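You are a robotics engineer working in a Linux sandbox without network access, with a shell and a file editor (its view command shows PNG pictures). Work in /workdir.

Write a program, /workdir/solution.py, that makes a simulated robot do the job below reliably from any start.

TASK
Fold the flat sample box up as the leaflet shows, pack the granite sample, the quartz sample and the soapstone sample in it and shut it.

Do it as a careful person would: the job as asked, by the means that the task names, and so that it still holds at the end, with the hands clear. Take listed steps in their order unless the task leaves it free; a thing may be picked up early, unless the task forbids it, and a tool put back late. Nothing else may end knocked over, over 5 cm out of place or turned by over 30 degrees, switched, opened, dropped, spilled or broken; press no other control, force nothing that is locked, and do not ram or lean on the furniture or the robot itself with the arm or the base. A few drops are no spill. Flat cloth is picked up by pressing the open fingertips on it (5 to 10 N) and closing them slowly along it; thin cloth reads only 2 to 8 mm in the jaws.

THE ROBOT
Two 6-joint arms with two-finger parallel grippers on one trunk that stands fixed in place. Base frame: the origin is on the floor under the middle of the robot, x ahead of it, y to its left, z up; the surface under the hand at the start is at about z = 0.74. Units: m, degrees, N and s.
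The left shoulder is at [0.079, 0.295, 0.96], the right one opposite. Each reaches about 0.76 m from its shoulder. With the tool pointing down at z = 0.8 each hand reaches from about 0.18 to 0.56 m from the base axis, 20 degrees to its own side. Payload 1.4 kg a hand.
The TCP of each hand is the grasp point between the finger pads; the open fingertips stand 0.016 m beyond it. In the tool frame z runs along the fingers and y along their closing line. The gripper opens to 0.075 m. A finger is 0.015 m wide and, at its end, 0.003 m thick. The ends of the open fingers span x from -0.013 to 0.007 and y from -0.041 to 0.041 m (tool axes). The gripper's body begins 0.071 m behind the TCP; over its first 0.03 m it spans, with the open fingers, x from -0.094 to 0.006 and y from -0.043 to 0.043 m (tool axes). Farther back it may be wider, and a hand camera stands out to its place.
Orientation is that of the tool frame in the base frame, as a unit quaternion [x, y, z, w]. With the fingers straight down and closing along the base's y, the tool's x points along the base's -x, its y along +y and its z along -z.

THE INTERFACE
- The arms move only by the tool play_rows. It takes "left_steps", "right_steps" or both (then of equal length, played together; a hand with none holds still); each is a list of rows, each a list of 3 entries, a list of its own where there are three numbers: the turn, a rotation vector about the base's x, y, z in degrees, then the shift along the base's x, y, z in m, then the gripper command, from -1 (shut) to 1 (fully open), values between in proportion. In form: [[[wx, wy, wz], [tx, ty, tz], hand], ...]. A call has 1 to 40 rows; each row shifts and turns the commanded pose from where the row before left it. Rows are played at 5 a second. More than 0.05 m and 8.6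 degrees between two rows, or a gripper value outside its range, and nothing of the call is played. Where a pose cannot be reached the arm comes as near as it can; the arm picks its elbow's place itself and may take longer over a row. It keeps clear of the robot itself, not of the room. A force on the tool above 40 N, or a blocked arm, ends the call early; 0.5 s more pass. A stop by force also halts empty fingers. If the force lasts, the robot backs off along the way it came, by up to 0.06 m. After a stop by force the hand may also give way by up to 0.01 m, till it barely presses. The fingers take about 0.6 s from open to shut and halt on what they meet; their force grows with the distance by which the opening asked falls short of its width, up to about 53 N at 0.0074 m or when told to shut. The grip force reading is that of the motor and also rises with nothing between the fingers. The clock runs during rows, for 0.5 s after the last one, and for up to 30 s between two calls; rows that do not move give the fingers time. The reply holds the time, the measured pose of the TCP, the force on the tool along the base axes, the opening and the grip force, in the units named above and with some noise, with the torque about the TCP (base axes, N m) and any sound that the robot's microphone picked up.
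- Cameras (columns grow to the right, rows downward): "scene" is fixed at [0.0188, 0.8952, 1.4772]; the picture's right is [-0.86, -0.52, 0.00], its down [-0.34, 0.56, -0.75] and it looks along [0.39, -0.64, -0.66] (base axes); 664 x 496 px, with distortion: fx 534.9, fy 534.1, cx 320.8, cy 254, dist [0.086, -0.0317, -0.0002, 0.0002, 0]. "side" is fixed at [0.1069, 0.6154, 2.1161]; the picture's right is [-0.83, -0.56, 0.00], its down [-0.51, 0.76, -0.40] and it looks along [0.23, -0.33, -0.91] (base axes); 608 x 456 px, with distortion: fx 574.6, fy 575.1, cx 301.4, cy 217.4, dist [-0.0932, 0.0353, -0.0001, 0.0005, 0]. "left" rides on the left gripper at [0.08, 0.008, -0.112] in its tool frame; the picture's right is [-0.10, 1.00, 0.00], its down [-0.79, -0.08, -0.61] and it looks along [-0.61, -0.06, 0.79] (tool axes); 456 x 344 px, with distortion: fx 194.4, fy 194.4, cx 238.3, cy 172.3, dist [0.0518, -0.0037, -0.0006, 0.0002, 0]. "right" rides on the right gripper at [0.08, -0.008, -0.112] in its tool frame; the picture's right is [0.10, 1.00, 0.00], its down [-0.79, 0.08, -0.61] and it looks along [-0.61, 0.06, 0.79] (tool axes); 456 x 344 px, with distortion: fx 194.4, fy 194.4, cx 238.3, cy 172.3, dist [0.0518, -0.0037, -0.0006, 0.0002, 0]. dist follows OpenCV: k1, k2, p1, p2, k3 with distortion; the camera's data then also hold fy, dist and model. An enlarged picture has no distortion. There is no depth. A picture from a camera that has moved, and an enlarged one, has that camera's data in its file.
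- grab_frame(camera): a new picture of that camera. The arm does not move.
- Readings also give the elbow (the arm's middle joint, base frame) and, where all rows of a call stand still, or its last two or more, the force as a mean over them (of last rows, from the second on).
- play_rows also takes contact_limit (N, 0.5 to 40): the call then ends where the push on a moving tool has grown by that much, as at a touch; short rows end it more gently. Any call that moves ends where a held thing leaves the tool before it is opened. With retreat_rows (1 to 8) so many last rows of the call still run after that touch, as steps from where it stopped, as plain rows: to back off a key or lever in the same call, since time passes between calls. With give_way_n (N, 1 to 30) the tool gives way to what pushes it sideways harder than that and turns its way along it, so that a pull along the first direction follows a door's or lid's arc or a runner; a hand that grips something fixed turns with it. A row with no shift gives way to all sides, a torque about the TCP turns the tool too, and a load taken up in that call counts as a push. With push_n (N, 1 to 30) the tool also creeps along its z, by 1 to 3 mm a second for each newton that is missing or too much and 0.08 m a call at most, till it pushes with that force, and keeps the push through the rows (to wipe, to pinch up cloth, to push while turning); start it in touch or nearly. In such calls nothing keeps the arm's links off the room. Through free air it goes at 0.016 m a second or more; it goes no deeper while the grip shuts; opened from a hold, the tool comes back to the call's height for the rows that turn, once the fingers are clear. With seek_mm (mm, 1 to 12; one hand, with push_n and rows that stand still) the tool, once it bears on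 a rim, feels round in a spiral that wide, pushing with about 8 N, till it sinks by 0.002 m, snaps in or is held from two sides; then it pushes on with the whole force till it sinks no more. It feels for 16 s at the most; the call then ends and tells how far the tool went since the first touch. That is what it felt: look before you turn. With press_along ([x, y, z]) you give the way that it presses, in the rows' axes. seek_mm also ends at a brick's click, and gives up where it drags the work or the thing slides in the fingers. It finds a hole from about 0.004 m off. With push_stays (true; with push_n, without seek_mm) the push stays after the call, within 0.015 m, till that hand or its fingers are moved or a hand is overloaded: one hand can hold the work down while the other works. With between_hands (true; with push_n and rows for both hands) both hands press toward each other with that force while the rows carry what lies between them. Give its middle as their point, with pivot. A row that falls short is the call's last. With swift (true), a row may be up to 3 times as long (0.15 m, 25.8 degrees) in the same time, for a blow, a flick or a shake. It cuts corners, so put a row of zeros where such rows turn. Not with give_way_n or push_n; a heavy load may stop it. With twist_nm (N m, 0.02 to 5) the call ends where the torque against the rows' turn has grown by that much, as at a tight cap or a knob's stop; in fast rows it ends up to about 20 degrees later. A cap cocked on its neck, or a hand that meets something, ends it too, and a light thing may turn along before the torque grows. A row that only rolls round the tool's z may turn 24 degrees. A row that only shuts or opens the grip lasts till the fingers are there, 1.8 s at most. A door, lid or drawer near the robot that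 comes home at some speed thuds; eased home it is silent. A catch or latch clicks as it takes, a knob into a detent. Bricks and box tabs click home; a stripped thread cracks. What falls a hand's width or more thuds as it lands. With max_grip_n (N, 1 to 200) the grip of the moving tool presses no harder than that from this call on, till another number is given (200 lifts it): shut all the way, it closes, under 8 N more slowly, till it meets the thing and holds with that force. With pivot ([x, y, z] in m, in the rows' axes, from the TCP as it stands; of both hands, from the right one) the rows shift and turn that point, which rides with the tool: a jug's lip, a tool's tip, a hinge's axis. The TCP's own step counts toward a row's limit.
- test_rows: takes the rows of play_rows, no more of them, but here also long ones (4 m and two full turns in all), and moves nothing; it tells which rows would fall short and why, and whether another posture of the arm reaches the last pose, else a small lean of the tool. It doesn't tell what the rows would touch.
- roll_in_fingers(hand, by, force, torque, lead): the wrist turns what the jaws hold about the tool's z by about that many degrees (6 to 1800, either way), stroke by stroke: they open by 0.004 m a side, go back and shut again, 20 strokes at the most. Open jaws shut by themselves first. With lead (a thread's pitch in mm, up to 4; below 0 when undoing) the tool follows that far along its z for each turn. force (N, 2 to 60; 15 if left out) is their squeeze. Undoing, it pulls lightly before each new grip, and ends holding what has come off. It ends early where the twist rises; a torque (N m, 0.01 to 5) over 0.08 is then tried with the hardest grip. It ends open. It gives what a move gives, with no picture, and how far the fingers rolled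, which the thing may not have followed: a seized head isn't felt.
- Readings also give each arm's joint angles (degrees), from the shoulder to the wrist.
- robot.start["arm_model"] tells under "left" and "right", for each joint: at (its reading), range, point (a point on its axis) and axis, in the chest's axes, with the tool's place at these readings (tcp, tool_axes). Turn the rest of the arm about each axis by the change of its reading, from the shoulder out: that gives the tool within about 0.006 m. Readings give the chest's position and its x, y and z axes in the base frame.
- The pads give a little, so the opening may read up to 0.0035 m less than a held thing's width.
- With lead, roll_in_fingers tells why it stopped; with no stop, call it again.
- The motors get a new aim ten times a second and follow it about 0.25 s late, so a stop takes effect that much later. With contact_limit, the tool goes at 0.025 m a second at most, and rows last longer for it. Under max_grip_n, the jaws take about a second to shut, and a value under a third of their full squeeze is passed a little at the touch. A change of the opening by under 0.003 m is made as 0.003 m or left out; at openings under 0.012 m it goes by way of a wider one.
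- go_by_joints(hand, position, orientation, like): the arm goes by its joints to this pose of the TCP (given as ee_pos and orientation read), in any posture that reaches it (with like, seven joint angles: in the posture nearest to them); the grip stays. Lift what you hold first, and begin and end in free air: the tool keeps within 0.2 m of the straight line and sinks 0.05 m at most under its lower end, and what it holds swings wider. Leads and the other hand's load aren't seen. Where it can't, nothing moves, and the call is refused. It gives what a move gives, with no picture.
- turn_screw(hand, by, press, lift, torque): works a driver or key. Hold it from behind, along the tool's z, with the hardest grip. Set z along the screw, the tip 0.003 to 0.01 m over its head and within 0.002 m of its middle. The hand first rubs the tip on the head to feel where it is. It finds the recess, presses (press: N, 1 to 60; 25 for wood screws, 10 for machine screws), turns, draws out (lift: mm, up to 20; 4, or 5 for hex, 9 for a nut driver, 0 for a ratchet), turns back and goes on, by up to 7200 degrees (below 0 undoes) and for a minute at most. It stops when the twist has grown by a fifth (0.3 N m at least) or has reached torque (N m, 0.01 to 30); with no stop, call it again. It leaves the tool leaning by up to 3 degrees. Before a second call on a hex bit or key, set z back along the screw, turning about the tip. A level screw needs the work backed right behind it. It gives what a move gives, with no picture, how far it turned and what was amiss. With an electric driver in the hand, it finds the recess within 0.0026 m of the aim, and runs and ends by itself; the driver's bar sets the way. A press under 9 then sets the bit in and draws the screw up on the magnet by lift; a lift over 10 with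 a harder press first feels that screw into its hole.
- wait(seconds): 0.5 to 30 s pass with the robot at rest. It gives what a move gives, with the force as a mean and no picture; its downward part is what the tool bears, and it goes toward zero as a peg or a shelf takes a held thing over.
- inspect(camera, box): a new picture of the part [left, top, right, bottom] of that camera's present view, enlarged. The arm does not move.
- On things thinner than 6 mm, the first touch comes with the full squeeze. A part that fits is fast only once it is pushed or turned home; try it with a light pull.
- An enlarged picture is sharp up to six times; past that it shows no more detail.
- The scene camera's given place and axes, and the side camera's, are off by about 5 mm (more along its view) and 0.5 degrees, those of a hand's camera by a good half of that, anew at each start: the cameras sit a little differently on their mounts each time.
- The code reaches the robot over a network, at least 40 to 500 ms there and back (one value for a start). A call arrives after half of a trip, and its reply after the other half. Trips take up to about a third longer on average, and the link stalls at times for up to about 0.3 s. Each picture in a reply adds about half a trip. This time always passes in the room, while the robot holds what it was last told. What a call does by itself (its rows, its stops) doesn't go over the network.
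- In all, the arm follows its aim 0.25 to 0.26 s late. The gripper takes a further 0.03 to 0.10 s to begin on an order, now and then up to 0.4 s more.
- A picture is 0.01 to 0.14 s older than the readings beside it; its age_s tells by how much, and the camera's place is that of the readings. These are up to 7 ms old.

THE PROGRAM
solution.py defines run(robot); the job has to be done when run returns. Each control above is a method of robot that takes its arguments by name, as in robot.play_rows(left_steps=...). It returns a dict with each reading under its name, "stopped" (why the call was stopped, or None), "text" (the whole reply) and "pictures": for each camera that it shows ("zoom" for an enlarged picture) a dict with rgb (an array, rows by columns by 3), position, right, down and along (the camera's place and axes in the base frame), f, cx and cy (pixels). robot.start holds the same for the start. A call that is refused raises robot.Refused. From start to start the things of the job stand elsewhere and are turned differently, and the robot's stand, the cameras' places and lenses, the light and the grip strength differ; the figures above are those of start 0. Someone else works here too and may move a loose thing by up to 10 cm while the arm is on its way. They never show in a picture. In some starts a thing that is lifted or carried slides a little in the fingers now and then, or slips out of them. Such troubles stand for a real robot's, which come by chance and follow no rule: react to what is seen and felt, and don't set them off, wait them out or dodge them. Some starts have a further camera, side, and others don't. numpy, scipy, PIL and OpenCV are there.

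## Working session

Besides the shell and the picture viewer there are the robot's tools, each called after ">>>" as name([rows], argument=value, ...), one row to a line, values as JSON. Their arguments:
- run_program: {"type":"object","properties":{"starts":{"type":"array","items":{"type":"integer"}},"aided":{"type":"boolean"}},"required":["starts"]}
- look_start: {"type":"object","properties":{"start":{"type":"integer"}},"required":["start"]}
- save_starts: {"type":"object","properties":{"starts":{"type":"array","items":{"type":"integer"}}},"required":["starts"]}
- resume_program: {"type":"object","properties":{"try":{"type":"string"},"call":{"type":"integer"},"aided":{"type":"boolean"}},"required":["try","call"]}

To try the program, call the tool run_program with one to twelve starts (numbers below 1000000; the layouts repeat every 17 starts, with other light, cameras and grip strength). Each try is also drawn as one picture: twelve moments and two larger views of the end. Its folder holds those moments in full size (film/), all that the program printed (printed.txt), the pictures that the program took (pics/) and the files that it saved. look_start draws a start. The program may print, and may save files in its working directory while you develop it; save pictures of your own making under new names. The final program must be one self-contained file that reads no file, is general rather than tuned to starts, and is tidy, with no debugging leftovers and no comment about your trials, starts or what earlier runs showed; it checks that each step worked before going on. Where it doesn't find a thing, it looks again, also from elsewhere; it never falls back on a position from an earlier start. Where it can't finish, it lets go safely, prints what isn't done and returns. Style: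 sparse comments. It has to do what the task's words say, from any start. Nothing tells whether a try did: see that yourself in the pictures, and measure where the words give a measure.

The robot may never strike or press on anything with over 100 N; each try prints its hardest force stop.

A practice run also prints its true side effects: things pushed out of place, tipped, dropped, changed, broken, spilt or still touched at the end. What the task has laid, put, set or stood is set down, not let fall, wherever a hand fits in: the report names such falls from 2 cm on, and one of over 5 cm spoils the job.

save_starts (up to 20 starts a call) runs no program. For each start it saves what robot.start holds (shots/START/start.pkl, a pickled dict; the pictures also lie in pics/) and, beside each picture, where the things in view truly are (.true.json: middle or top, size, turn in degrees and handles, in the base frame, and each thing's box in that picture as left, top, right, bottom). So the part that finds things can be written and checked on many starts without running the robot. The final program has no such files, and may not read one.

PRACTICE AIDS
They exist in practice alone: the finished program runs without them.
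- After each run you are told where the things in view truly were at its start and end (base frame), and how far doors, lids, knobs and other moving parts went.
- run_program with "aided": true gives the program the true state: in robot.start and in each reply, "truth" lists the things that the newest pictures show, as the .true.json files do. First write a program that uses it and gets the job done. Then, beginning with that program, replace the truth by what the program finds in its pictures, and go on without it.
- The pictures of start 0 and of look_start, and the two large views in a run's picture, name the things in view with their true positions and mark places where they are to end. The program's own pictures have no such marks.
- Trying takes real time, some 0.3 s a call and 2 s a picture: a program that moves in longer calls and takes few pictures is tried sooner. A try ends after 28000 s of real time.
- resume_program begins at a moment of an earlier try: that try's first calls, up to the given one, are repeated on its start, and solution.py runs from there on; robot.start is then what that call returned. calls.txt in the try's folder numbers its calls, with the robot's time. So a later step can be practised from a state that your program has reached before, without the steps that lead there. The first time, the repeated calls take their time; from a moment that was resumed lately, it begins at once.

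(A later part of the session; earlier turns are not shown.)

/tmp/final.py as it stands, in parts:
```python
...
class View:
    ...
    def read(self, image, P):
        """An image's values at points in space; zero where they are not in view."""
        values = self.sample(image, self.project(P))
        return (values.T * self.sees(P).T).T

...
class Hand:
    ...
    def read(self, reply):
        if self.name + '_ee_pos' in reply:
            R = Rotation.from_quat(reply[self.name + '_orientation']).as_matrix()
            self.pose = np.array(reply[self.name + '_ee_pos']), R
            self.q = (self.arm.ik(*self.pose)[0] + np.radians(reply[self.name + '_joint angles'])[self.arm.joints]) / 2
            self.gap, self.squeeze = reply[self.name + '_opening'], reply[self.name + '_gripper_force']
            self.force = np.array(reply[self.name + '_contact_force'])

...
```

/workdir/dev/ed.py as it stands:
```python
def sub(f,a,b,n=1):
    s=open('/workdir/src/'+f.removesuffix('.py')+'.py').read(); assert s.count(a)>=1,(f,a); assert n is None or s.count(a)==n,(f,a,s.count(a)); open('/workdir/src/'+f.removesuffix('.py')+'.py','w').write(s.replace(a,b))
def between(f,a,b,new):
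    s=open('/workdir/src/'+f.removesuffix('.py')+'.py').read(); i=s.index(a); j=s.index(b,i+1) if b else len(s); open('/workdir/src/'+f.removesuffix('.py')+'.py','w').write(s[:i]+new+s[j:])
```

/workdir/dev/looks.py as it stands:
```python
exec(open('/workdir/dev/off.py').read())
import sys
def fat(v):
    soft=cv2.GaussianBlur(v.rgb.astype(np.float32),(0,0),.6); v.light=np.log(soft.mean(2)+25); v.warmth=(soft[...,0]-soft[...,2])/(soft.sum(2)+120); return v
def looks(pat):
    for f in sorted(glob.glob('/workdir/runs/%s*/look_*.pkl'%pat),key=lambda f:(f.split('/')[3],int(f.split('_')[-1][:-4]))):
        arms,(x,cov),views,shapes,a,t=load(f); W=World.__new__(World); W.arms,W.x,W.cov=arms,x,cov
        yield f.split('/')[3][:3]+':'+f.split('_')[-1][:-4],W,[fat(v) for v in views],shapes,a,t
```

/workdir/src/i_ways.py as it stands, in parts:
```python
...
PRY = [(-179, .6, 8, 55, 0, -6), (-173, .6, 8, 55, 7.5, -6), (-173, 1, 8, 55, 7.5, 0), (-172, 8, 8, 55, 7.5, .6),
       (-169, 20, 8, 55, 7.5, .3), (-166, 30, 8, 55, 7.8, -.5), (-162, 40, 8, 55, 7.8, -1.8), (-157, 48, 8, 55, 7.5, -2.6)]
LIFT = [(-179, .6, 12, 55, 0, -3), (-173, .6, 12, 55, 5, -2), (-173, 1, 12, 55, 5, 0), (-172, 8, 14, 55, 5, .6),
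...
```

```bash
cd /workdir; python3 - <<'E'
exec(open('/workdir/dev/ed.py').read())
sub('i_ways',"""(-162, 40, 8, 55, 7.8, -1.8), (-157, 48, 8, 55, 7.5, -2.6)]""","""(-162, 40, 8, 55, 7.8, -1.8), (-157, 48, 8, 55, 7.5, -2.6),
       (-149, 56, 10, 55, 7, -3)]""")
E
./lg 106_start43405 200 | sed -n '/checkpoint 4/,$p' | head -120
```

```text
== checkpoint 4 pack the samples (812s) call 430 t 739.1 | front=89 top=95 inner=84 left=90 lfe=90 lbe=88 right=90 rfe=90 rbe=88
crease left wing left (0, 0, 1) 1.00
  bend left wing 0->27 #444 tip [-77 202 17] gap 48.1 sq 0 F [-3 -0 25] 0
  look #449 le 0.42 NO [-6 -1 0]   
   #458 play_rows STOP stopped in row 12 (left hand): the arm was blocked (hand on something outside) {}
    F #458 work press ask [-0 -0 27] read [5 -2 2] off [-8 2 1] q [22 68 50 74 91 -68] l lag 0mm 0deg q[0 0 0 0 0 0]
  bend left wing 4->4 #460 tip [-105 203 11] gap 29.2 sq 9 F [5 -1 25] -0
   settle #466 bend [6.2 3.2 0.7]
   #470 play_rows STOP stopped in row 12 (left hand): the arm was blocked (hand on something outside) {}
    F #470 work press ask [-0 -0 27] read [8 -4 3] off [-4 2 -2] q [22 71 44 75 90 -68] l lag 0mm 0deg q[0 0 0 0 0 0]
  bend left wing 4->31 #475 tip [-63 199 15] gap 18.4 sq 0 F [0 -1 28] 3
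  look #480 le 0.44  [-10 4 -2]   
   #485 play_rows STOP stopped in row 12 (left hand): the arm was blocked (hand on something outside) {}
    F #485 work press ask [-0 -0 27] read [3 -2 2] off [-5 3 2] q [22 65 57 70 91 -70] l lag 0mm 0deg q[0 0 0 0 0 0]
  bend left wing 6->6 #487 tip [-105 204 11] gap 29.4 sq 9 F [7 -2 26] 0
  bend left wing 5->41 #502 tip [-90 202 23] gap 65.9 sq 13 F [-5 -2 26] 36
  look #507 le 0.33 NO [-6 -1 -0]   
  bend left wing 14->91 #517 tip [-78 201 27] gap 47.0 sq 0 F [1 -2 28] 7
  look #520 lesc 0.74  [-6 -1 -0] 7/7 sc 18 40 [8] 
  look #522 le 0.15 NO [-6 -1 -0]   
   #531 play_rows STOP stopped in row 13 (left hand): the arm was blocked (hand on something outside) {}
    F #531 work press ask [-0 -0 27] read [8 -4 2] off [-2 -0 -0] q [22 69 49 72 91 -68] l lag 0mm 0deg q[0 0 0 0 0 0]
  bend left wing 7->7 #533 tip [-104 205 11] gap 47.0 sq 8 F [6 -3 26] -0
  bend left wing 7->34 #547 tip [-86 202 20] gap 68.6 sq 13 F [-4 -2 27] 36
  look #552 le 0.42  [-11 5 -2]   
   settle #553 bend [9.9 -4.2 1.2]
  bend left wing 13->89 #558 tip [-80 200 26] gap 45.0 sq 0 F [-0 -3 28] 7
  look #561 lesc 0.71  [-6 -2 -0] 4/7 sc 3 34 [4] 
TROUBLE the left wing does not stay folded
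   at #561 front=89 top=95 inner=84 left=90 lfe=90 lbe=88 lw=7 right=90 rfe=90 rbe=88
   relax #566 left [0.1 1.1 -3.4 2.6 -0.1 0.4]
  stone granite 0.72 err [-4 -1] -0 true [52 2 13] 0
  stone quartz 0.69 err [-4 -1] -0 true [-58 10 13] 0
  stone soapstone 0.77 err [-5 -2] 0 true [-4 6 13] 0
bench [0.371 0.366 -180.000] 0.52 cost 0.26 
drag left ('left', 0, 0, 1) 2 2 [0.009 -0.005 3.009]
bench [0.381 0.361 -177.423] 0.48 cost 0.20 stay
crease left wing left (0, 0, 1) 0.97
   relax #599 left [0.7 -0.5 2.8 -2.1 1.3 0.2]
   settle #603 bend [15.6 -5.5 8.3]
   #607 play_rows STOP stopped in row 12 (left hand): the arm was blocked (hand on something outside) {}
    F #607 work press ask [-0 -0 27] read [8 -3 3] off [-9 3 0] q [22 71 44 77 91 -69] l lag 0mm 0deg q[0 0 0 0 0 0]
  bend left wing 8->8 #609 tip [-106 203 11] gap 19.2 sq 10 F [5 -1 24] 0
  bend left wing 6->33 #623 tip [-88 202 19] gap 66.2 sq 14 F [-6 -1 24] 34
  look #628 le 0.30 NO [-6 -1 0]   
  bend left wing 13->90 #638 tip [-75 201 25] gap 44.8 sq 0 F [1 -3 27] 7
  look #641 lesc 0.53  [-6 -1 -0] 5/7 sc 20 45 [4] 
  look #643 le 0.03 NO [-6 -1 -0]   
   #652 play_rows STOP stopped in row 12 (left hand): the arm was blocked (hand on something outside) {}
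    F #652 work press ask [-0 -0 27] read [6 -4 2] off [-4 3 -1] q [23 70 47 75 92 -68] l lag 0mm 0deg q[0 0 0 0 0 0]
  bend left wing 5->5 #654 tip [-105 204 11] gap 46.8 sq 9 F [5 -1 26] -0
  bend left wing 4->40 #669 tip [-84 201 23] gap 67.0 sq 11 F [-3 -3 26] 45
  look #674 le 0.24 NO [-6 -1 0]   
  bend left wing 18->95 #684 tip [-74 201 26] gap 43.1 sq 0 F [-1 -1 28] 9
  look #687 lesc 0.54  [-6 -1 0] 3/9 sc 10 38 [4] 
  look #689 le 0.12 NO [-6 -1 0]   
  bend left wing 3->3 #699 tip [-102 203 11] gap 50.3 sq 8 F [6 -2 32] -0
  bend left wing 4->40 #714 tip [-85 201 23] gap 66.4 sq 10 F [-4 -2 27] 44
  look #719 le 0.36 NO [-6 -1 0]   
   settle #724 bend [0.8 -3.9 -5.0]
  bend left wing 16->94 #729 tip [-72 196 25] gap 43.0 sq 0 F [-1 -2 27] 106
TROUBLE the left wing does not stay folded
   at #732 front=89 top=95 inner=84 left=90 lfe=90 lbe=88 lw=54 right=90 rfe=90 rbe=88
   relax #737 left [-0.3 1.7 -4.2 2.9 -0.3 0.2]
  look #758 rileleleleleleririscsi 0.62  [-6 -2 0] 48/54 sc 208 209 [44] OFF lw=-6
  stone granite 0.81 err [-4 0] -0 true [52 2 13] 0
  stone quartz 0.73 err [-6 -2] -0 true [-59 9 13] 0
  stone soapstone 0.85 err [-5 -0] 0 true [-5 6 13] 0
bench [0.371 0.366 -180.000] 0.54 cost 0.26 
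drag left ('left', 0, 0, 1) 2 2 [0.011 -0.006 3.126]
bench [0.382 0.360 -177.096] 0.47 cost 0.18 stay
crease left wing left (-0.025, 0, 1) 0.93
  bend left wing 48->167 #781 tip [-63 176 17] gap 10.1 sq 0 F [-0 -3 24] 160
crease right wing left (0, 16, 1) 0.47
   relax #787 left [-1.3 -0.2 1.3 -1.3 -1.8 -0.7]
   #795 play_rows STOP stopped in row 10 (left hand): the force on the tool passed its limit at 44 N {}
    F #795 work press ask [-0 -0 27] read [1 -0 0] off [-5 2 3] q [15 28 136 19 75 104] l lag 0mm 0deg q[0 0 0 0 0 0]
   #796 play_rows STOP stopped in row 8 (left hand): the arm was blocked (hand on something outside) {}
    F #796 work press ask [-0 -0 19] read [1 0 1] off [-7 -0 3] q [15 28 136 19 75 104] l lag 0mm 0deg q[0 0 0 0 0 0]
TROUBLE the left hand met too much resistance
   at #796 front=89 top=94 inner=85 left=90 lfe=90 lbe=88 lw=90 right=90 rfe=90 rbe=88
   relax #801 left [0.1 1.0 -2.8 3.3 0.3 -0.1]
  stone granite 0.77 err [-7 -1] 0 true [51 2 13] 0
  stone quartz 0.70 err [-7 -1] -0 true [-59 10 13] 0
  stone soapstone 0.81 err [-6 -0] 1 true [-4 6 13] 0
bench [0.407 0.366 -180.000] 0.04 cost 0.33 
drag left ('left', 0, 0, -1) 2 2 [-0.025 -0.006 3.112]
bench [0.395 0.366 -180.000] 0.26 cost 0.27 
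drag left ('left', 0, 0, 1) 2 2 [0.008 -0.001 0.571]
bench [0.395 0.366 -180.000] 0.25 cost 0.27 
drag left ('left', 0, 0, 1) 2 2 [0.009 -0.001 0.573]
bench [0.395 0.366 -180.000] 0.24 cost 0.27 
crease right wing left (0, 16, 1) 0.15
   #860 play_rows STOP stopped in row 10 (left hand): the force on the tool passed its limit at 43 N {}
    F #860 work press ask [-0 -0 27] read [1 -2 1] off [-4 -1 3] q [12 30 133 21 74 101] l lag 0mm 0deg q[0 0 0 0 0 0]
  bend right wing 2->11 #863 tip [94 213 11] gap 63.8 sq 14 F [12 -0 29] 7
   settle #869 bend [-1.6 5.7 -1.5]
   #873 play_rows STOP stopped in row 10 (left hand): the force on the tool passed its limit at 46 N {}
    F #873 work press ask [-0 -0 27] read [1 -1 1] off [-4 -2 3] q [12 30 133 21 74 99] l lag 0mm 0deg q[0 0 0 0 0 0]
   #876 play_rows STOP stopped in row 9 (left hand): the arm was blocked (hand on something outside) {}
    F #876 bend crease ask [-7 -0 22] read [-1 -0 1] off [-9 -4 3] q [11 32 128 29 72 98] l lag 0mm 0deg q[0 0 0 0 0 0]
  bend right wing 2->2 #876 tip [101 216 10] gap 58.7 sq 0 F [1 0 1] -0
   #886 play_rows STOP stopped in row 10 (left hand): the force on the tool passed its limit at 48 N {}
    F #886 work press ask [-0 -0 27] read [2 -1 1] off [-7 -2 3] q [13 29 133 22 74 98] l lag 0mm 0deg q[0 0 0 0 0 0]
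   #887 play_rows STOP stopped in row 9 (left hand): the arm was blocked (hand on something outside) {}
    F #887 work press ask [-0 -0 19] read [0 -1 2] off [-10 -5 3] q [13 29 134 21 73 98] l lag 0mm 0deg q[0 0 0 0 0 0]
TROUBLE the left hand met too much resistance
   at #887 front=89 top=93 inner=86 left=90 lfe=90 lbe=88 lw=90 right=90 rfe=90 rbe=88
   relax #892 left [-0.0 0.4 -2.0 3.0 0.3 -0.3]
  stone granite 0.71 err [-8 -2] 0 true [50 2 13] 0
  stone quartz 0.67 err [-8 -3] -1 true [-60 9 13] 0
  stone soapstone 0.79 err [-8 -3] -1 true [-6 6 13] 0
bench [0.371 0.366 -180.000] 0.53 cost 0.26 
drag left ('left', 0, 0, 1) 2 2 [0.027 -0.003 0.151]
bench [0.371 0.366 -180.000] 0.52 cost 0.26 
drag left ('left', 0, 0, 1) 2 2 [0.014 -0.003 0.438]
bench [0.385 0.363 -179.615] 0.40 cost 0.08 stay
crease right wing left (0, 16, 1) 0.40
    F #942 work press ask [-0 -0 27] read [-3 5 39] off [-1 3 8] q [13 27 137 20 77 100] l lag 78mm 16deg q[0 8 2 -0 12 1]
   #943 play_rows STOP stopped in row 1 (left hand): the force on the tool passed its limit at 48 N {}
```

```bash
cd /workdir; ./lg 106_start32456 170 | sed -n '/checkpoint 2/,$p' | tail -60; ./lg 106_start25002 170 | grep -B14 -A12 TROUBLE
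```

```text
front (10, -1) ('right', 0.045, 50, 1) 0.58
  propped #374 tip [71 31 21] gap 55.2 sq 0 F [2 1 13] 79 87
  lifted #389 tip [5 -83 81] gap 55.2 sq 0 F [-3 -2 -1] 0 -0 0
  lifted #405 tip [6 -82 85] gap 55.2 sq 0 F [-5 -6 -2] 0 -0 -0
  lifted #421 tip [6 -82 82] gap 55.2 sq 0 F [-3 -4 -0] 0 -0 0
TROUBLE the front wall does not come up
   at #424 left=79 lfe=90 lbe=89 right=88 rfe=86 rbe=89
  review right front ear est 86 best 0 true 86 sc 24 near 25 far 34
  review right back ear est 94 best 94 true 89 sc 19 near 19 far 18
  look #451 rileleleleleleririscsi 0.75  [-2 -5 -0]   OFF rfe=-81
  stone granite 0.62 err [-3 0] 0 true [-69 375 24] 0
  stone quartz 0.67 err [2 -3] -0 true [-64 453 24] 0
  stone soapstone 0.63 err [0 -3] -1 true [-59 531 24] 0
bench [0.383 0.366 -180.000] 0.65 cost 0.23 
drag left ('left', 0, 0, 1) 2 2 [-0.019 -0.004 -0.161]
ears {'right front ear': 0} 1.00
  ear 154 #475 tip [89 -55 15] gap 20.2 sq 0 F [-2 -2 -0] 151 78 86
  released #477 tip [85 -94 17] gap 47.0 sq 0 F [2 3 1] 89 78 79
  review right front ear est 89 best 4 true 89 sc 23 near 25 far 29
  review right back ear est 94 best 0 true 89 sc 19 near 19 far 21
bench [0.359 0.354 -176.000] 0.63 cost 0.36 
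drag left ('left', 0, 0, 1) 2 2 [0.023 0.010 -3.615]
front (10, -1) ('right', 0.035, 50, 1) 0.65
  propped #508 tip [68 22 20] gap 55.2 sq 0 F [3 4 14] 78 89
  lifted #523 tip [6 -82 83] gap 54.7 sq 0 F [-5 -4 -1] 0 0 0
  look #526 lesc 0.75  [-2 -5 -0] 5/0 -6/0 -4/0 sc 65 66 [0 0 0] OFF top=-6
  lifted #539 tip [8 -82 81] gap 54.7 sq 0 F [-4 -3 0] 0 -0 -0
  lifted #555 tip [7 -84 82] gap 54.7 sq 0 F [-4 -3 -2] 0 -0 -0
  look #558 lesc 0.78  [-2 -5 -0] 5/0 -6/-0 -5/-0 sc 66 68 [0 0 0] OFF top=-6
TROUBLE the front wall does not come up
   at #558 left=78 lfe=90 lbe=89 right=88 rfe=89 rbe=89
  review right front ear est 90 best 4 true 89 sc 33 near 34 far 35
  stone granite 0.65 err [-4 1] 1 true [-47 367 24] 0
  stone quartz 0.68 err [1 -2] 0 true [-37 444 24] 0
  stone soapstone 0.61 err [-0 -2] -1 true [-27 522 24] 0
bench [0.359 0.354 -176.000] 0.61 cost 0.33 
front (10, -1) ('right', 0.035, 50, 1) 0.65
   settle #590 prop_wall [-1.4 4.0 7.4]
  propped #595 tip [68 23 20] gap 54.7 sq 0 F [1 -2 14] 78 90
  lifted #610 tip [7 -84 82] gap 54.7 sq 0 F [-1 -2 -1] 0 0 0
  lifted #626 tip [8 -83 84] gap 54.7 sq 0 F [-4 -4 -0] 0 -0 -0
  lifted #642 tip [6 -85 84] gap 54.7 sq 0 F [-4 -4 -1] 0 -0 0
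TROUBLE the front wall does not come up
   at #645 left=78 lfe=90 lbe=89 right=88 rfe=89 rbe=89
   relax #651 right [-1.3 0.8 0.5 0.4 -0.2 -0.1]
  review right front ear est 94 best 88 true 89 sc 36 near 42 far 38
  review right back ear est 94 best 94 true 89 sc 33 near 33 far 29
  stone granite 0.57 err [-2 -0] 1 true [-50 365 24] 0
  stone quartz 0.66 err [2 -3] 0 true [-42 443 24] 0
  stone soapstone 0.59 err [0 -4] -1 true [-34 521 24] 0
bench [0.371 0.366 -180.000] 0.51 cost 0.26 
drag left ('left', 0, 0, 1) 2 2 [-0.005 -0.016 2.490]
front (15, -1) ('right', 0.055, 50, 1) 0.51
   relax #684 right [-0.2 2.1 -2.8 1.2 -0.9 -1.3]
   settle #686 prop_wall [-2.6 4.3 12.0]
TROUBLE the right hand has come down on something
   at #686 left=77 lfe=90 lbe=89 right=80 rfe=89 rbe=89
   relax #691 right [-1.9 0.5 1.6 -0.1 -0.6 -0.6]
GAVE UP the right hand has come down on something
end left=77 lfe=90 lbe=89 right=80 rfe=89 rbe=89
  support 0.0 #357 tip [1 243 4] gap 65.7 sq 0 F [-0 1 2] 
  down #363 tip [-52 7 3] gap 41.6 sq 55 F [1 1 5] 
  stone quartz 0.80 err [5 2] -1 true [-56 7 13] 0
relay soapstone -1.96 0.65 (1, -20)
  stone soapstone 0.76 err [4 -6] -0 true [-151 414 24] 0
  support 6.8 #377 tip [-151 402 16] gap 65.3 sq 0 F [-4 -1 6] 
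  down #383 tip [1 232 9] gap 41.6 sq 54 F [1 4 5] 
   #384 play_rows   {'right hand out of reach, approached as far as the arm can': "row 1 (row 1: the arm can't take that pose from this posture; short by 0.0 m and 4.0 de
  stone soapstone 0.77 err [7 3] 1 true [-3 244 13] 0
berth soapstone 0.93 (-1, 0)
   relax #388 right [-2.0 2.8 -3.8 4.7 -2.6 -0.1]
  stone soapstone 0.80 err [5 -0] -0 true [-3 244 13] 0
  support 0.0 #392 tip [2 243 3] gap 66.7 sq 0 F [0 -0 2] 
   #395 play_rows STOP stopped in row 5 (left hand): the held thing left the tool {}
TROUBLE the soapstone sample is not in the fingers
   at #395 front=89 top=94 inner=85 left=90 lfe=90 lbe=88 right=90 rfe=90 rbe=87
  look #419 rileleleleleleririscsi 0.62  [-4 -1 0] 90/89 91/94 95/85 sc 494 468 [90 90 90] OFF right=7
  stone granite 0.73 err [-5 -2] 0 true [56 5 13] 0
  stone quartz 0.84 err [-6 -3] -1 true [-55 8 13] 0
  stone soapstone 0.82 err [-6 -0] -2 true [-4 244 13] 0
berth soapstone 0.93 (1, 0)
  stone soapstone 0.63 err [-4 -2] -0 true [-4 244 13] 0
  support 0.0 #426 tip [2 248 4] gap 66.7 sq 0 F [-0 -0 2] 
  down #432 tip [1 8 5] gap 41.6 sq 55 F [0 1 6] 
  stone soapstone 0.80 err [-4 -3] -2 true [-2 2 13] 0
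  look #438 lesc 0.37 NO [-4 -2 0]   OFF right=7
== checkpoint 4 pack the samples (874s) call 442 t 849.7 | front=89 top=94 inner=85 left=90 lfe=90 lbe=88 right=90 rfe=90 rbe=87
```

```bash
cd /workdir; cat dev/show.py; ls runs/106_start43405/pics | sed -n '1,400p' | tr '\n' ' ' | cut -c1-2500; ./lg 106_start43405 200 | sed -n '1,/checkpoint 4/p' | grep -E "bench|checkpoint|drag"
```

```text
exec(open('/workdir/dev/looks.py').read())
def overlay(v,box,scale=2):
    im=cv2.resize(v.rgb,None,fx=scale,fy=scale,interpolation=cv2.INTER_CUBIC).copy()
    m=cv2.resize(v.blind,None,fx=scale,fy=scale,interpolation=cv2.INTER_NEAREST)>0; im[m]=(im[m]*.6+np.array([0,0,90])).astype(np.uint8)
    e=Edges(v,box); off,found=e.search(2.5*e.sigma)
    for uv,h,f in zip(e.uv,e.half,found):
        cv2.line(im,tuple(((uv-h+.5)*scale*16).astype(int)),tuple(((uv+h+.5)*scale*16).astype(int)),(0,255,0) if f else (255,0,0),1,cv2.LINE_AA,4)
    return im
def sheet(ims,w=700,path='/tmp/a.png',cols=2):
    ims=[cv2.resize(i,(w,w*3//4),interpolation=cv2.INTER_AREA) for i in ims]
    while len(ims)%cols: ims.append(ims[0]*0)
    cv2.imwrite(path,np.vstack([np.hstack(ims[i:i+cols]) for i in range(0,len(ims),cols)])[...,::-1])
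def truebox_of(W,a,t):
    b=W.box.folded(a); return b.placed(np.array(t['centre']),t['yaw']) if t else b
if __name__=='__main__' and len(sys.argv)>2:
    ims=[]
    for tag,W,views,shapes,a,t in looks(sys.argv[1]):
        if tag.split(':')[1] in sys.argv[2:]:
            for v in views: v.p,v.R=W.camera(v,W.x)
            ims+=[overlay(v,W.box) for v in views[:2]]
            tr=W.trial(views,shapes); W.x,W.cov=tr[1:]
            for v in views: v.p,v.R=W.camera(v,W.x)
            ims+=[overlay(v,W.box) for v in views[:2]]; print(tag,tr[0],short(W.box.angle),'|',short(a))
    sheet(ims)
000_left.json 000_left.png 000_right.json 000_right.png 000_scene.json 000_scene.png 000_side.json 000_side.png 002_right.json 002_right.png 005_left.json 005_left.png 007_left.json 007_left.png 009_left.json 009_left.png 012_left.json 012_left.png 014_left.json 014_left.png 017_left.json 017_left.png 019_right.json 019_right.png 022_right.json 022_right.png 024_zoom.json 024_zoom.png 025_zoom.json 025_zoom.png 028_left.json 028_left.png 030_left.json 030_left.png 042_left.json 042_left.png 043_zoom.json 043_zoom.png 046_left.json 046_left.png 056_left.json 056_left.png 057_zoom.json 057_zoom.png 060_left.json 060_left.png 070_left.json 070_left.png 071_zoom.json 071_zoom.png 073_left.json 073_left.png 084_left.json 084_left.png 085_zoom.json 085_zoom.png 088_left.json 088_left.png 091_left.json 091_left.png 1006_left.json 1006_left.png 1007_zoom.json 1007_zoom.png 1009_left.json 1009_left.png 1022_right.json 1022_right.png 1024_left.json 1024_left.png 1026_left.json 1026_left.png 1028_left.json 1028_left.png 1031_left.json 1031_left.png 1033_left.json 1033_left.png 1035_left.json 1035_left.png 1037_right.json 1037_right.png 1039_right.json 1039_right.png 1041_zoom.json 1041_zoom.png 1042_zoom.json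 1042_zoom.png 1044_left.json 1044_left.png 1050_left.json 1050_left.png 1051_zoom.json 1051_zoom.png 1052_zoom.json 1052_zoom.png 1054_left.json 1054_left.png 105_left.json 105_left.png 1060_left.json 1060_left.png 1061_zoom.json 1061_zoom.png 1062_zoom.json 1062_zoom.png 1064_left.json 1064_left.png 106_zoom.json 106_zoom.png 1071_left.json 1071_left.png 1072_zoom.json 1072_zoom.png 1073_zoom.json 1073_zoom.png 1075_left.json 1075_left.png 1077_left.json 1077_left.png 108_left.json 108_left.png 117_left.json 117_left.png 118_zoom.json 118_zoom.png 121_left.json 121_left.png 132_left.json 132_left.png 133_zoom.json 133_zoom.png 137_left.json 137_left.png 144_left.json 144_left.png 145_zoom.json 145_zoom.png 146_zoom.json 146_zoom.png 149_left.json 149_left.png 155_left.json 155_left.png 156_zoom.json 156_zoom.png 157_zoom.json 157_zoom.png 161_right.json 161_right.png 166_left.json 166_left.png 179_left.json 179_left.png 180_zoom.json 180_zoom.png 193_left.json 193_left.png 194_zoom.json 194_zoom.png 197_left.json 197_left.png 210_left.json 210_left.png 211_zoom.json 211_zoom.png 214_left.json 214_left.png 226_left.json 226_left.png 227_zoom.json 227_zoom.png 231_left.json 231_left.png 242_left.json 242_left.png 243_zoom.json 243_zoom.png 245_left.json 245_left.
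== checkpoint 0 find the blank (99s) call 21 t 27.6 | 
== checkpoint 1 raise the side walls (258s) call 111 t 198.4 | left=79 lfe=-5 lbe=-5 right=80 rfe=-7 rbe=-7
bench [0.383 0.366 -180.000] 0.65 cost 0.24 
drag left ('right', 0, 0, 1) 16 16 [0.028 -0.114 72.665]
bench [0.383 0.366 -180.000] 0.65 cost 0.24 
drag left ('right', 0, 0, 1) 2 2 [0.011 0.003 1.912]
== checkpoint 2 fold the ears in (485s) call 217 t 403.3 | top=1 left=77 lfe=95 lbe=88 right=78 rfe=85 rbe=88
bench [0.376 0.366 -177.007] 0.38 cost 0.10 stay
== checkpoint 3 fold the front wall (649s) call 319 t 553.6 | front=89 top=95 inner=84 left=90 lfe=90 lbe=88 right=90 rfe=90 rbe=88
== checkpoint 4 pack the samples (812s) call 430 t 739.1 | front=89 top=95 inner=84 left=90 lfe=90 lbe=88 right=90 rfe=90 rbe=88
```

```bash
cd /workdir; ls runs/106_start43405/pics | grep -E "^(4[3-9][0-9])_.*png" | tr '\n' ' '; python3 - <<'E'
import cv2,glob,numpy as np
d='/workdir/runs/106_start43405/pics/'
fs=sorted(f for f in glob.glob(d+'4[3-6][0-9]_*.png'))[:9]
ims=[cv2.resize(cv2.imread(f),(520,390)) for f in fs]
for im,f in zip(ims,fs): cv2.putText(im,f.split('/')[-1],(5,20),0,.6,(0,0,255),2)
while len(ims)%3: ims.append(ims[0]*0)
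cv2.imwrite('/tmp/a.png',np.vstack([np.hstack(ims[i:i+3]) for i in range(0,len(ims),3)]))
E
```

```text
434_left.png 435_left.png 436_zoom.png 439_right.png 455_right.png 458_left.png 473_left.png 474_left.png 475_zoom.png 479_left.png 481_left.png 492_left.png 493_zoom.png 495_left.png 497_left.png 498_zoom.png 499_zoom.png 
```

View /tmp/a.png

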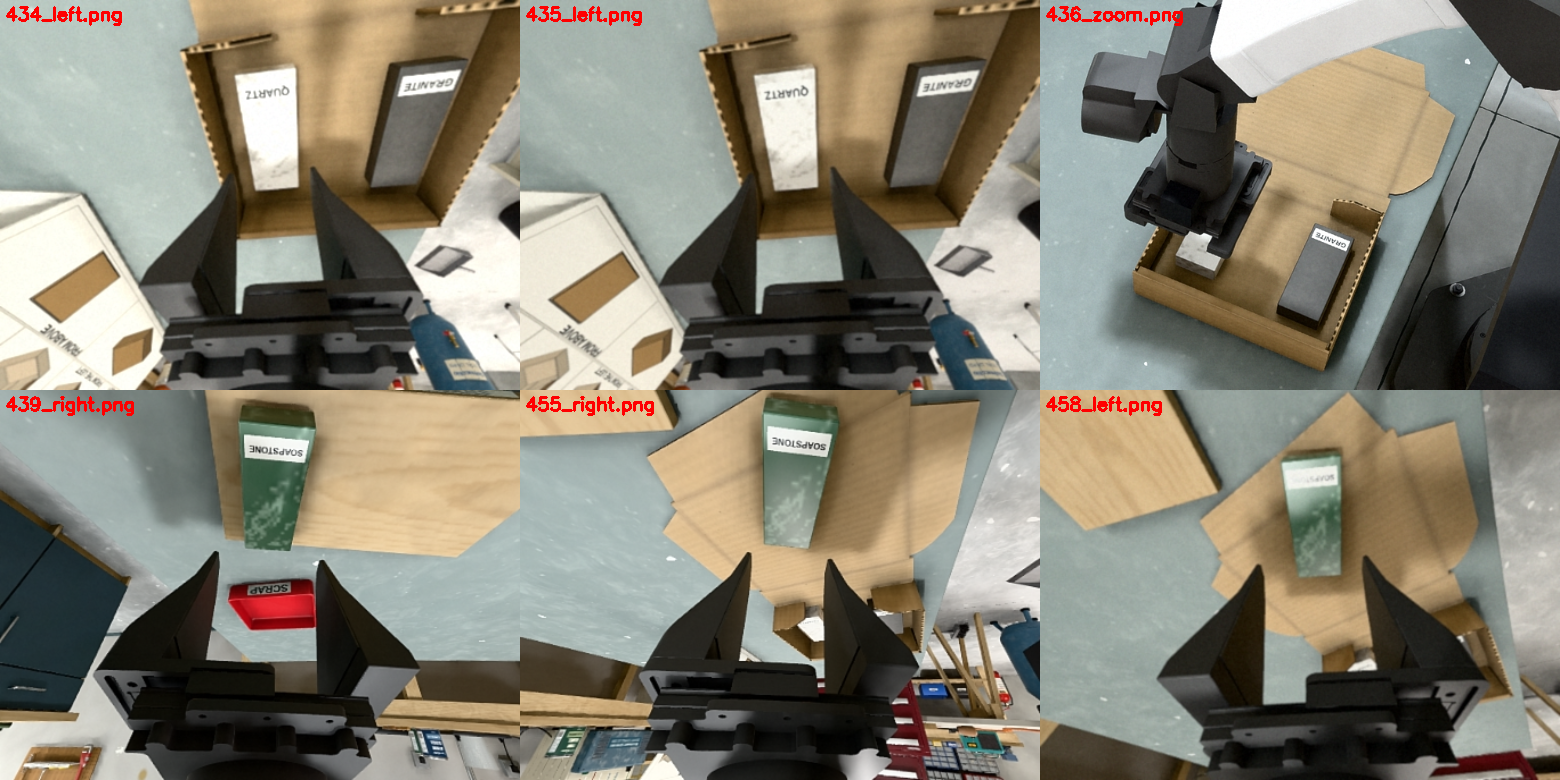

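```bash
cd /workdir; ls runs/106_start43405/ | tr '\n' ' '; python3 dev/show.py 106_start43405 449 507 522
```

```text
calls.txt ck_111.pkl ck_21.pkl ck_217.pkl ck_319.pkl ck_430.pkl film film.png log.txt look_110.pkl look_138.pkl look_151.pkl look_164.pkl look_167.pkl look_180.pkl look_182.pkl look_195.pkl look_198.pkl look_209.pkl look_242.pkl look_295.pkl look_319.pkl look_35.pkl look_447.pkl look_449.pkl look_46.pkl look_463.pkl look_478.pkl look_490.pkl look_505.pkl look_507.pkl look_520.pkl look_522.pkl look_536.pkl look_550.pkl look_561.pkl look_57.pkl look_587.pkl look_612.pkl look_626.pkl look_628.pkl look_641.pkl look_643.pkl look_657.pkl look_672.pkl look_674.pkl look_68.pkl look_687.pkl look_689.pkl look_702.pkl look_717.pkl look_719.pkl look_732.pkl look_758.pkl look_784.pkl look_822.pkl look_86.pkl look_866.pkl look_879.pkl look_913.pkl look_947.pkl look_97.pkl look_981.pkl pics printed.txt solution.py 106:449 0.4166666666666667 front=90 top=86 inner=92 left=87 lfe=90 lbe=90 lw=4 right=93 rfe=90 rbe=89 | front=89 top=95 inner=84 left=90 lfe=90 lbe=88 right=90 rfe=90 rbe=88
106:507 0.3333333333333333 front=91 top=85 inner=93 left=87 lfe=90 lbe=89 lw=15 right=93 rfe=90 rbe=89 | front=89 top=95 inner=84 left=90 lfe=90 lbe=88 lw=14 right=90 rfe=90 rbe=88
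106:522 0.15151515151515152 front=91 top=84 inner=94 left=87 lfe=90 lbe=89 lw=7 right=93 rfe=90 rbe=89 | front=89 top=95 inner=84 left=90 lfe=90 lbe=88 lw=7 right=90 rfe=90 rbe=88
```

View /tmp/a.png

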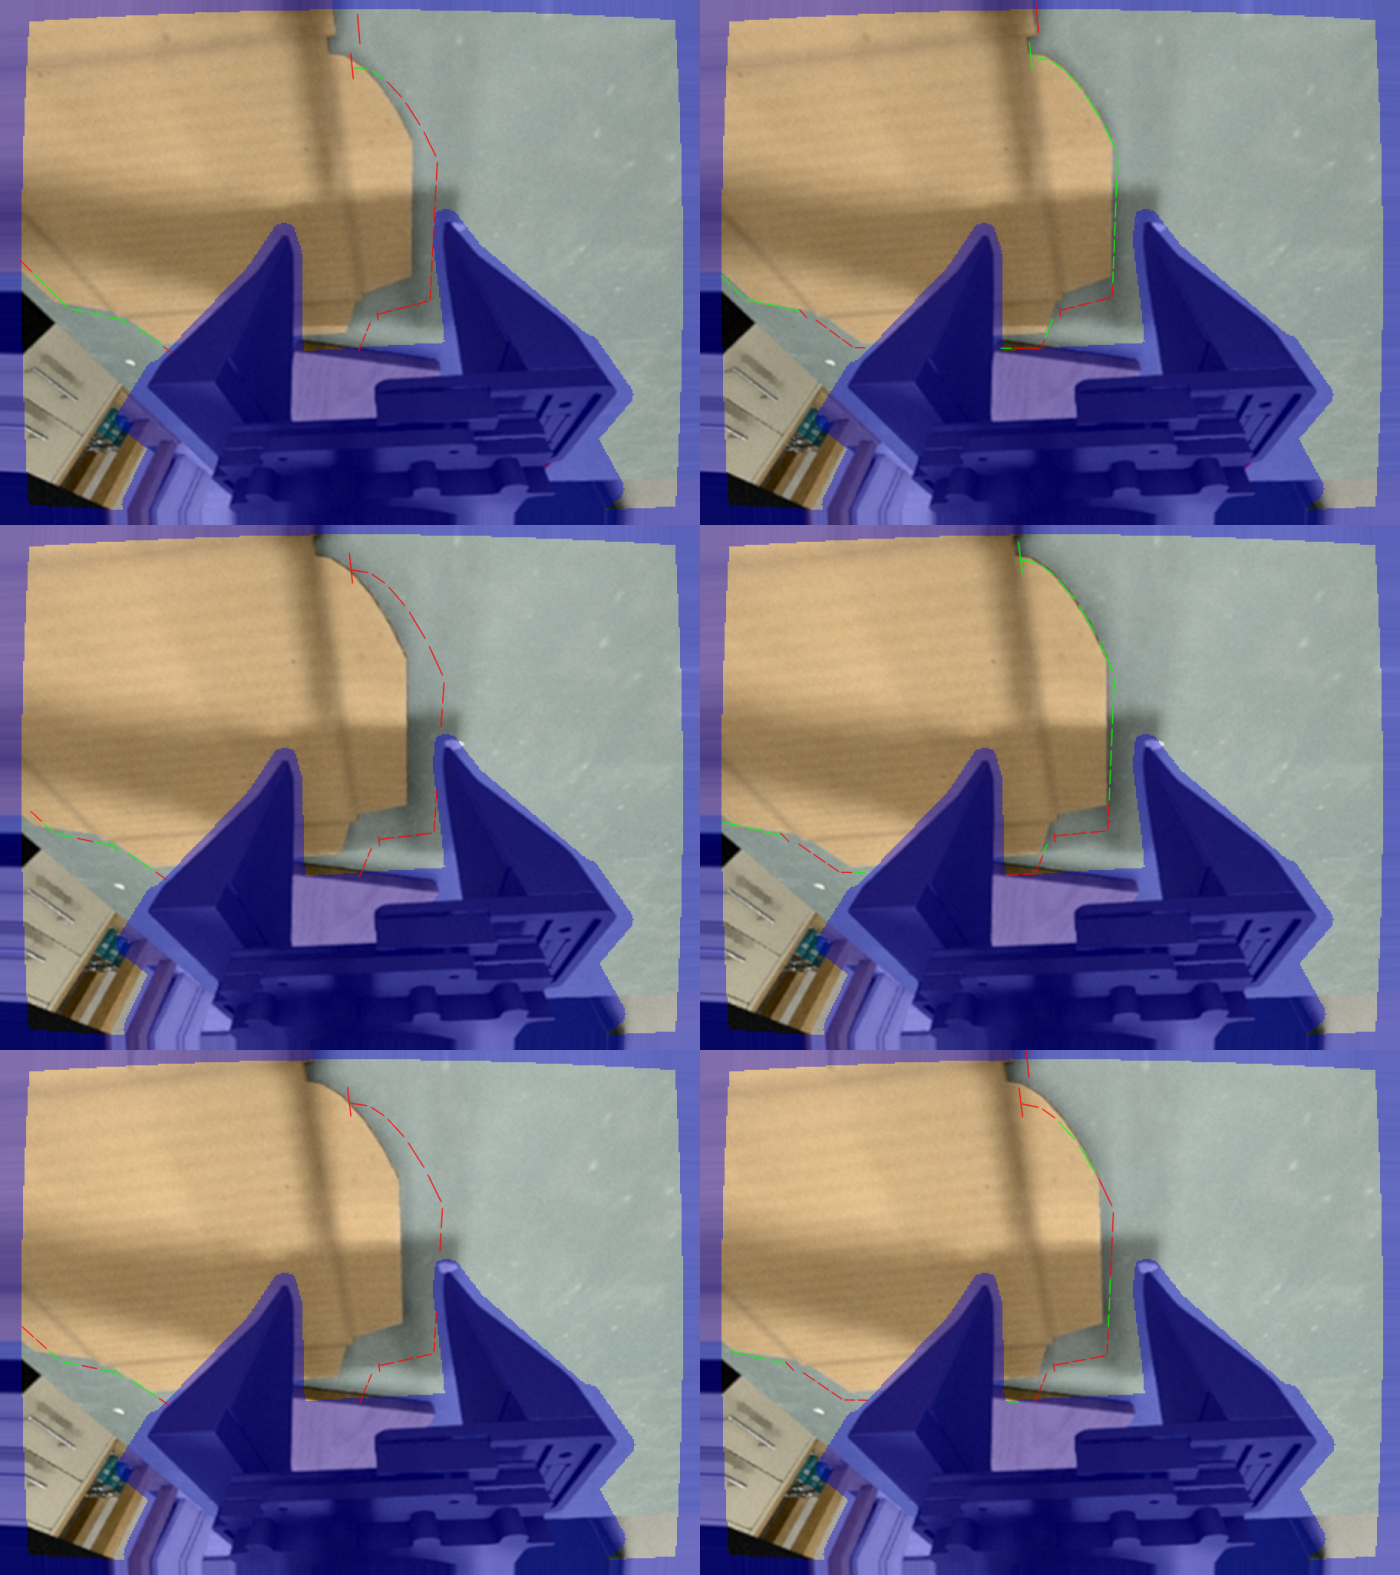

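```bash
cd /workdir; python3 - <<'E'
import cv2,glob,numpy as np
d='/workdir/runs/106_start43405/pics/'
fs=[f for f in sorted(glob.glob(d+'5[0-9][0-9]_*.png')) if 'zoom' in f][:4]+['/workdir/runs/106_start43405/pics/000_scene.png']+sorted(glob.glob(d+'5[0-9][0-9]_left.png'))[:1]
ims=[cv2.resize(cv2.imread(f),(640,480)) for f in fs]
for im,f in zip(ims,fs): cv2.putText(im,f.split('/')[-1],(5,20),0,.6,(0,0,255),2)
while len(ims)%3: ims.append(ims[0]*0)
cv2.imwrite('/tmp/a.png',np.vstack([np.hstack(ims[i:i+3]) for i in range(0,len(ims),3)]))
E
for r in 25002 48125 45430 10948; do ./lg 106_start$r 150 | sed -n '/checkpoint 4/,/checkpoint 5/p' | grep -E "crease|bend|settle|STOP"; done
```

```text
crease left wing left (0, 0, 1) 1.00
  bend left wing 0->36 #455 tip [-94 209 17] gap 66.0 sq 10 F [-8 1 21] 38
  bend left wing 13->90 #468 tip [-85 208 23] gap 45.2 sq 0 F [-9 -0 18] 87
  bend left wing 43->167 #478 tip [-64 210 12] gap 9.9 sq 0 F [-4 -0 23] 166
crease right wing left (0, 0, -1) 0.83
  bend right wing 0->36 #496 tip [93 201 15] gap 60.7 sq 13 F [8 -2 23] 36
  bend right wing 11->87 #505 tip [80 205 21] gap 47.5 sq 0 F [9 -2 17] 85
  bend right wing 37->165 #521 tip [67 204 10] gap 9.9 sq 0 F [7 -1 17] 160
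crease flap left (0.025, 0, -1) 0.93
  bend flap 0->36 #539 tip [24 279 16] gap 63.4 sq 11 F [-1 8 20] 36
  bend flap 11->88 #550 tip [24 269 22] gap 46.5 sq 0 F [-1 8 20] 84
  bend flap 43->102 #561 tip [23 262 16] gap 41.9 sq 0 F [-0 7 21] 100
crease left wing left (0, 0, 1) 1.00
  bend left wing 0->36 #482 tip [-92 213 17] gap 66.9 sq 11 F [-7 0 20] 37
  bend left wing 14->91 #491 tip [-86 210 23] gap 44.8 sq 1 F [-8 0 15] 85
  bend left wing 40->168 #505 tip [-64 212 12] gap 9.5 sq 0 F [-5 2 20] 167
crease right wing left (0, 0, -1) 0.80
  bend right wing 0->36 #522 tip [91 206 14] gap 62.2 sq 11 F [8 -0 21] 35
  bend right wing 10->86 #533 tip [83 203 20] gap 47.3 sq 0 F [10 -2 18] 76
  bend right wing 35->166 #546 tip [69 204 10] gap 9.0 sq 10 F [8 -0 14] 159
crease flap left (0, 0, -1) 0.94
  bend flap 0->36 #564 tip [-3 280 15] gap 60.5 sq 9 F [-1 8 20] 34
  bend flap 14->91 #575 tip [-7 270 21] gap 45.9 sq 0 F [1 8 22] 81
  bend flap 45->102 #584 tip [-4 261 15] gap 39.8 sq 0 F [-2 7 20] 100
crease left wing left (0, 0, 1) 1.00
  bend left wing 0->36 #437 tip [-95 208 19] gap 64.5 sq 11 F [-7 1 22] 36
  bend left wing 13->90 #448 tip [-84 209 24] gap 45.1 sq 2 F [-8 1 16] 87
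  bend left wing 39->165 #462 tip [-69 209 14] gap 9.2 sq 0 F [-8 -0 18] 164
crease right wing left (0, 8, -1) 0.71
  bend right wing 0->9 #475 tip [87 215 8] gap 52.6 sq 0 F [3 -0 23] 1
  bend right wing 1->10 #484 tip [85 212 8] gap 48.6 sq 0 F [6 -0 24] 1
  bend right wing 1->37 #497 tip [91 212 16] gap 62.7 sq 10 F [9 -1 24] 37
  bend right wing 15->92 #508 tip [83 209 22] gap 46.0 sq 0 F [10 -1 17] 82
  bend right wing 36->167 #525 tip [66 213 11] gap 9.2 sq 0 F [7 -0 17] 163
crease flap left (0.025, 0, -1) 0.93
  bend flap 0->36 #543 tip [24 277 17] gap 63.4 sq 12 F [-0 8 22] 34
  bend flap 14->91 #554 tip [23 269 23] gap 45.8 sq 0 F [-0 9 19] 83
  bend flap 44->102 #565 tip [25 257 16] gap 41.4 sq 0 F [-1 6 22] 106
crease left wing left (0, 0, 1) 1.00
  bend left wing 0->36 #390 tip [-93 212 16] gap 64.5 sq 10 F [-8 1 19] 38
  bend left wing 16->93 #401 tip [-84 215 22] gap 46.2 sq 0 F [-10 3 16] 78
  bend left wing 41->168 #414 tip [-62 214 10] gap 9.7 sq 0 F [-4 0 20] 166
crease right wing left (0, 0, -1) 0.50
  bend right wing 0->36 #431 tip [92 205 14] gap 62.3 sq 12 F [8 -1 22] 36
  bend right wing 10->87 #442 tip [83 206 20] gap 46.2 sq 0 F [9 -1 16] 75
  bend right wing 33->166 #459 tip [67 205 10] gap 9.7 sq 0 F [6 -0 17] 160
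crease flap left (0.025, 0, -1) 0.92
  bend flap 0->36 #477 tip [26 277 16] gap 66.0 sq 10 F [-1 9 21] 36
  bend flap 14->91 #488 tip [24 267 21] gap 46.0 sq 0 F [-1 9 20] 86
  bend flap 46->102 #499 tip [24 265 16] gap 42.2 sq 0 F [-2 8 20] 94
```

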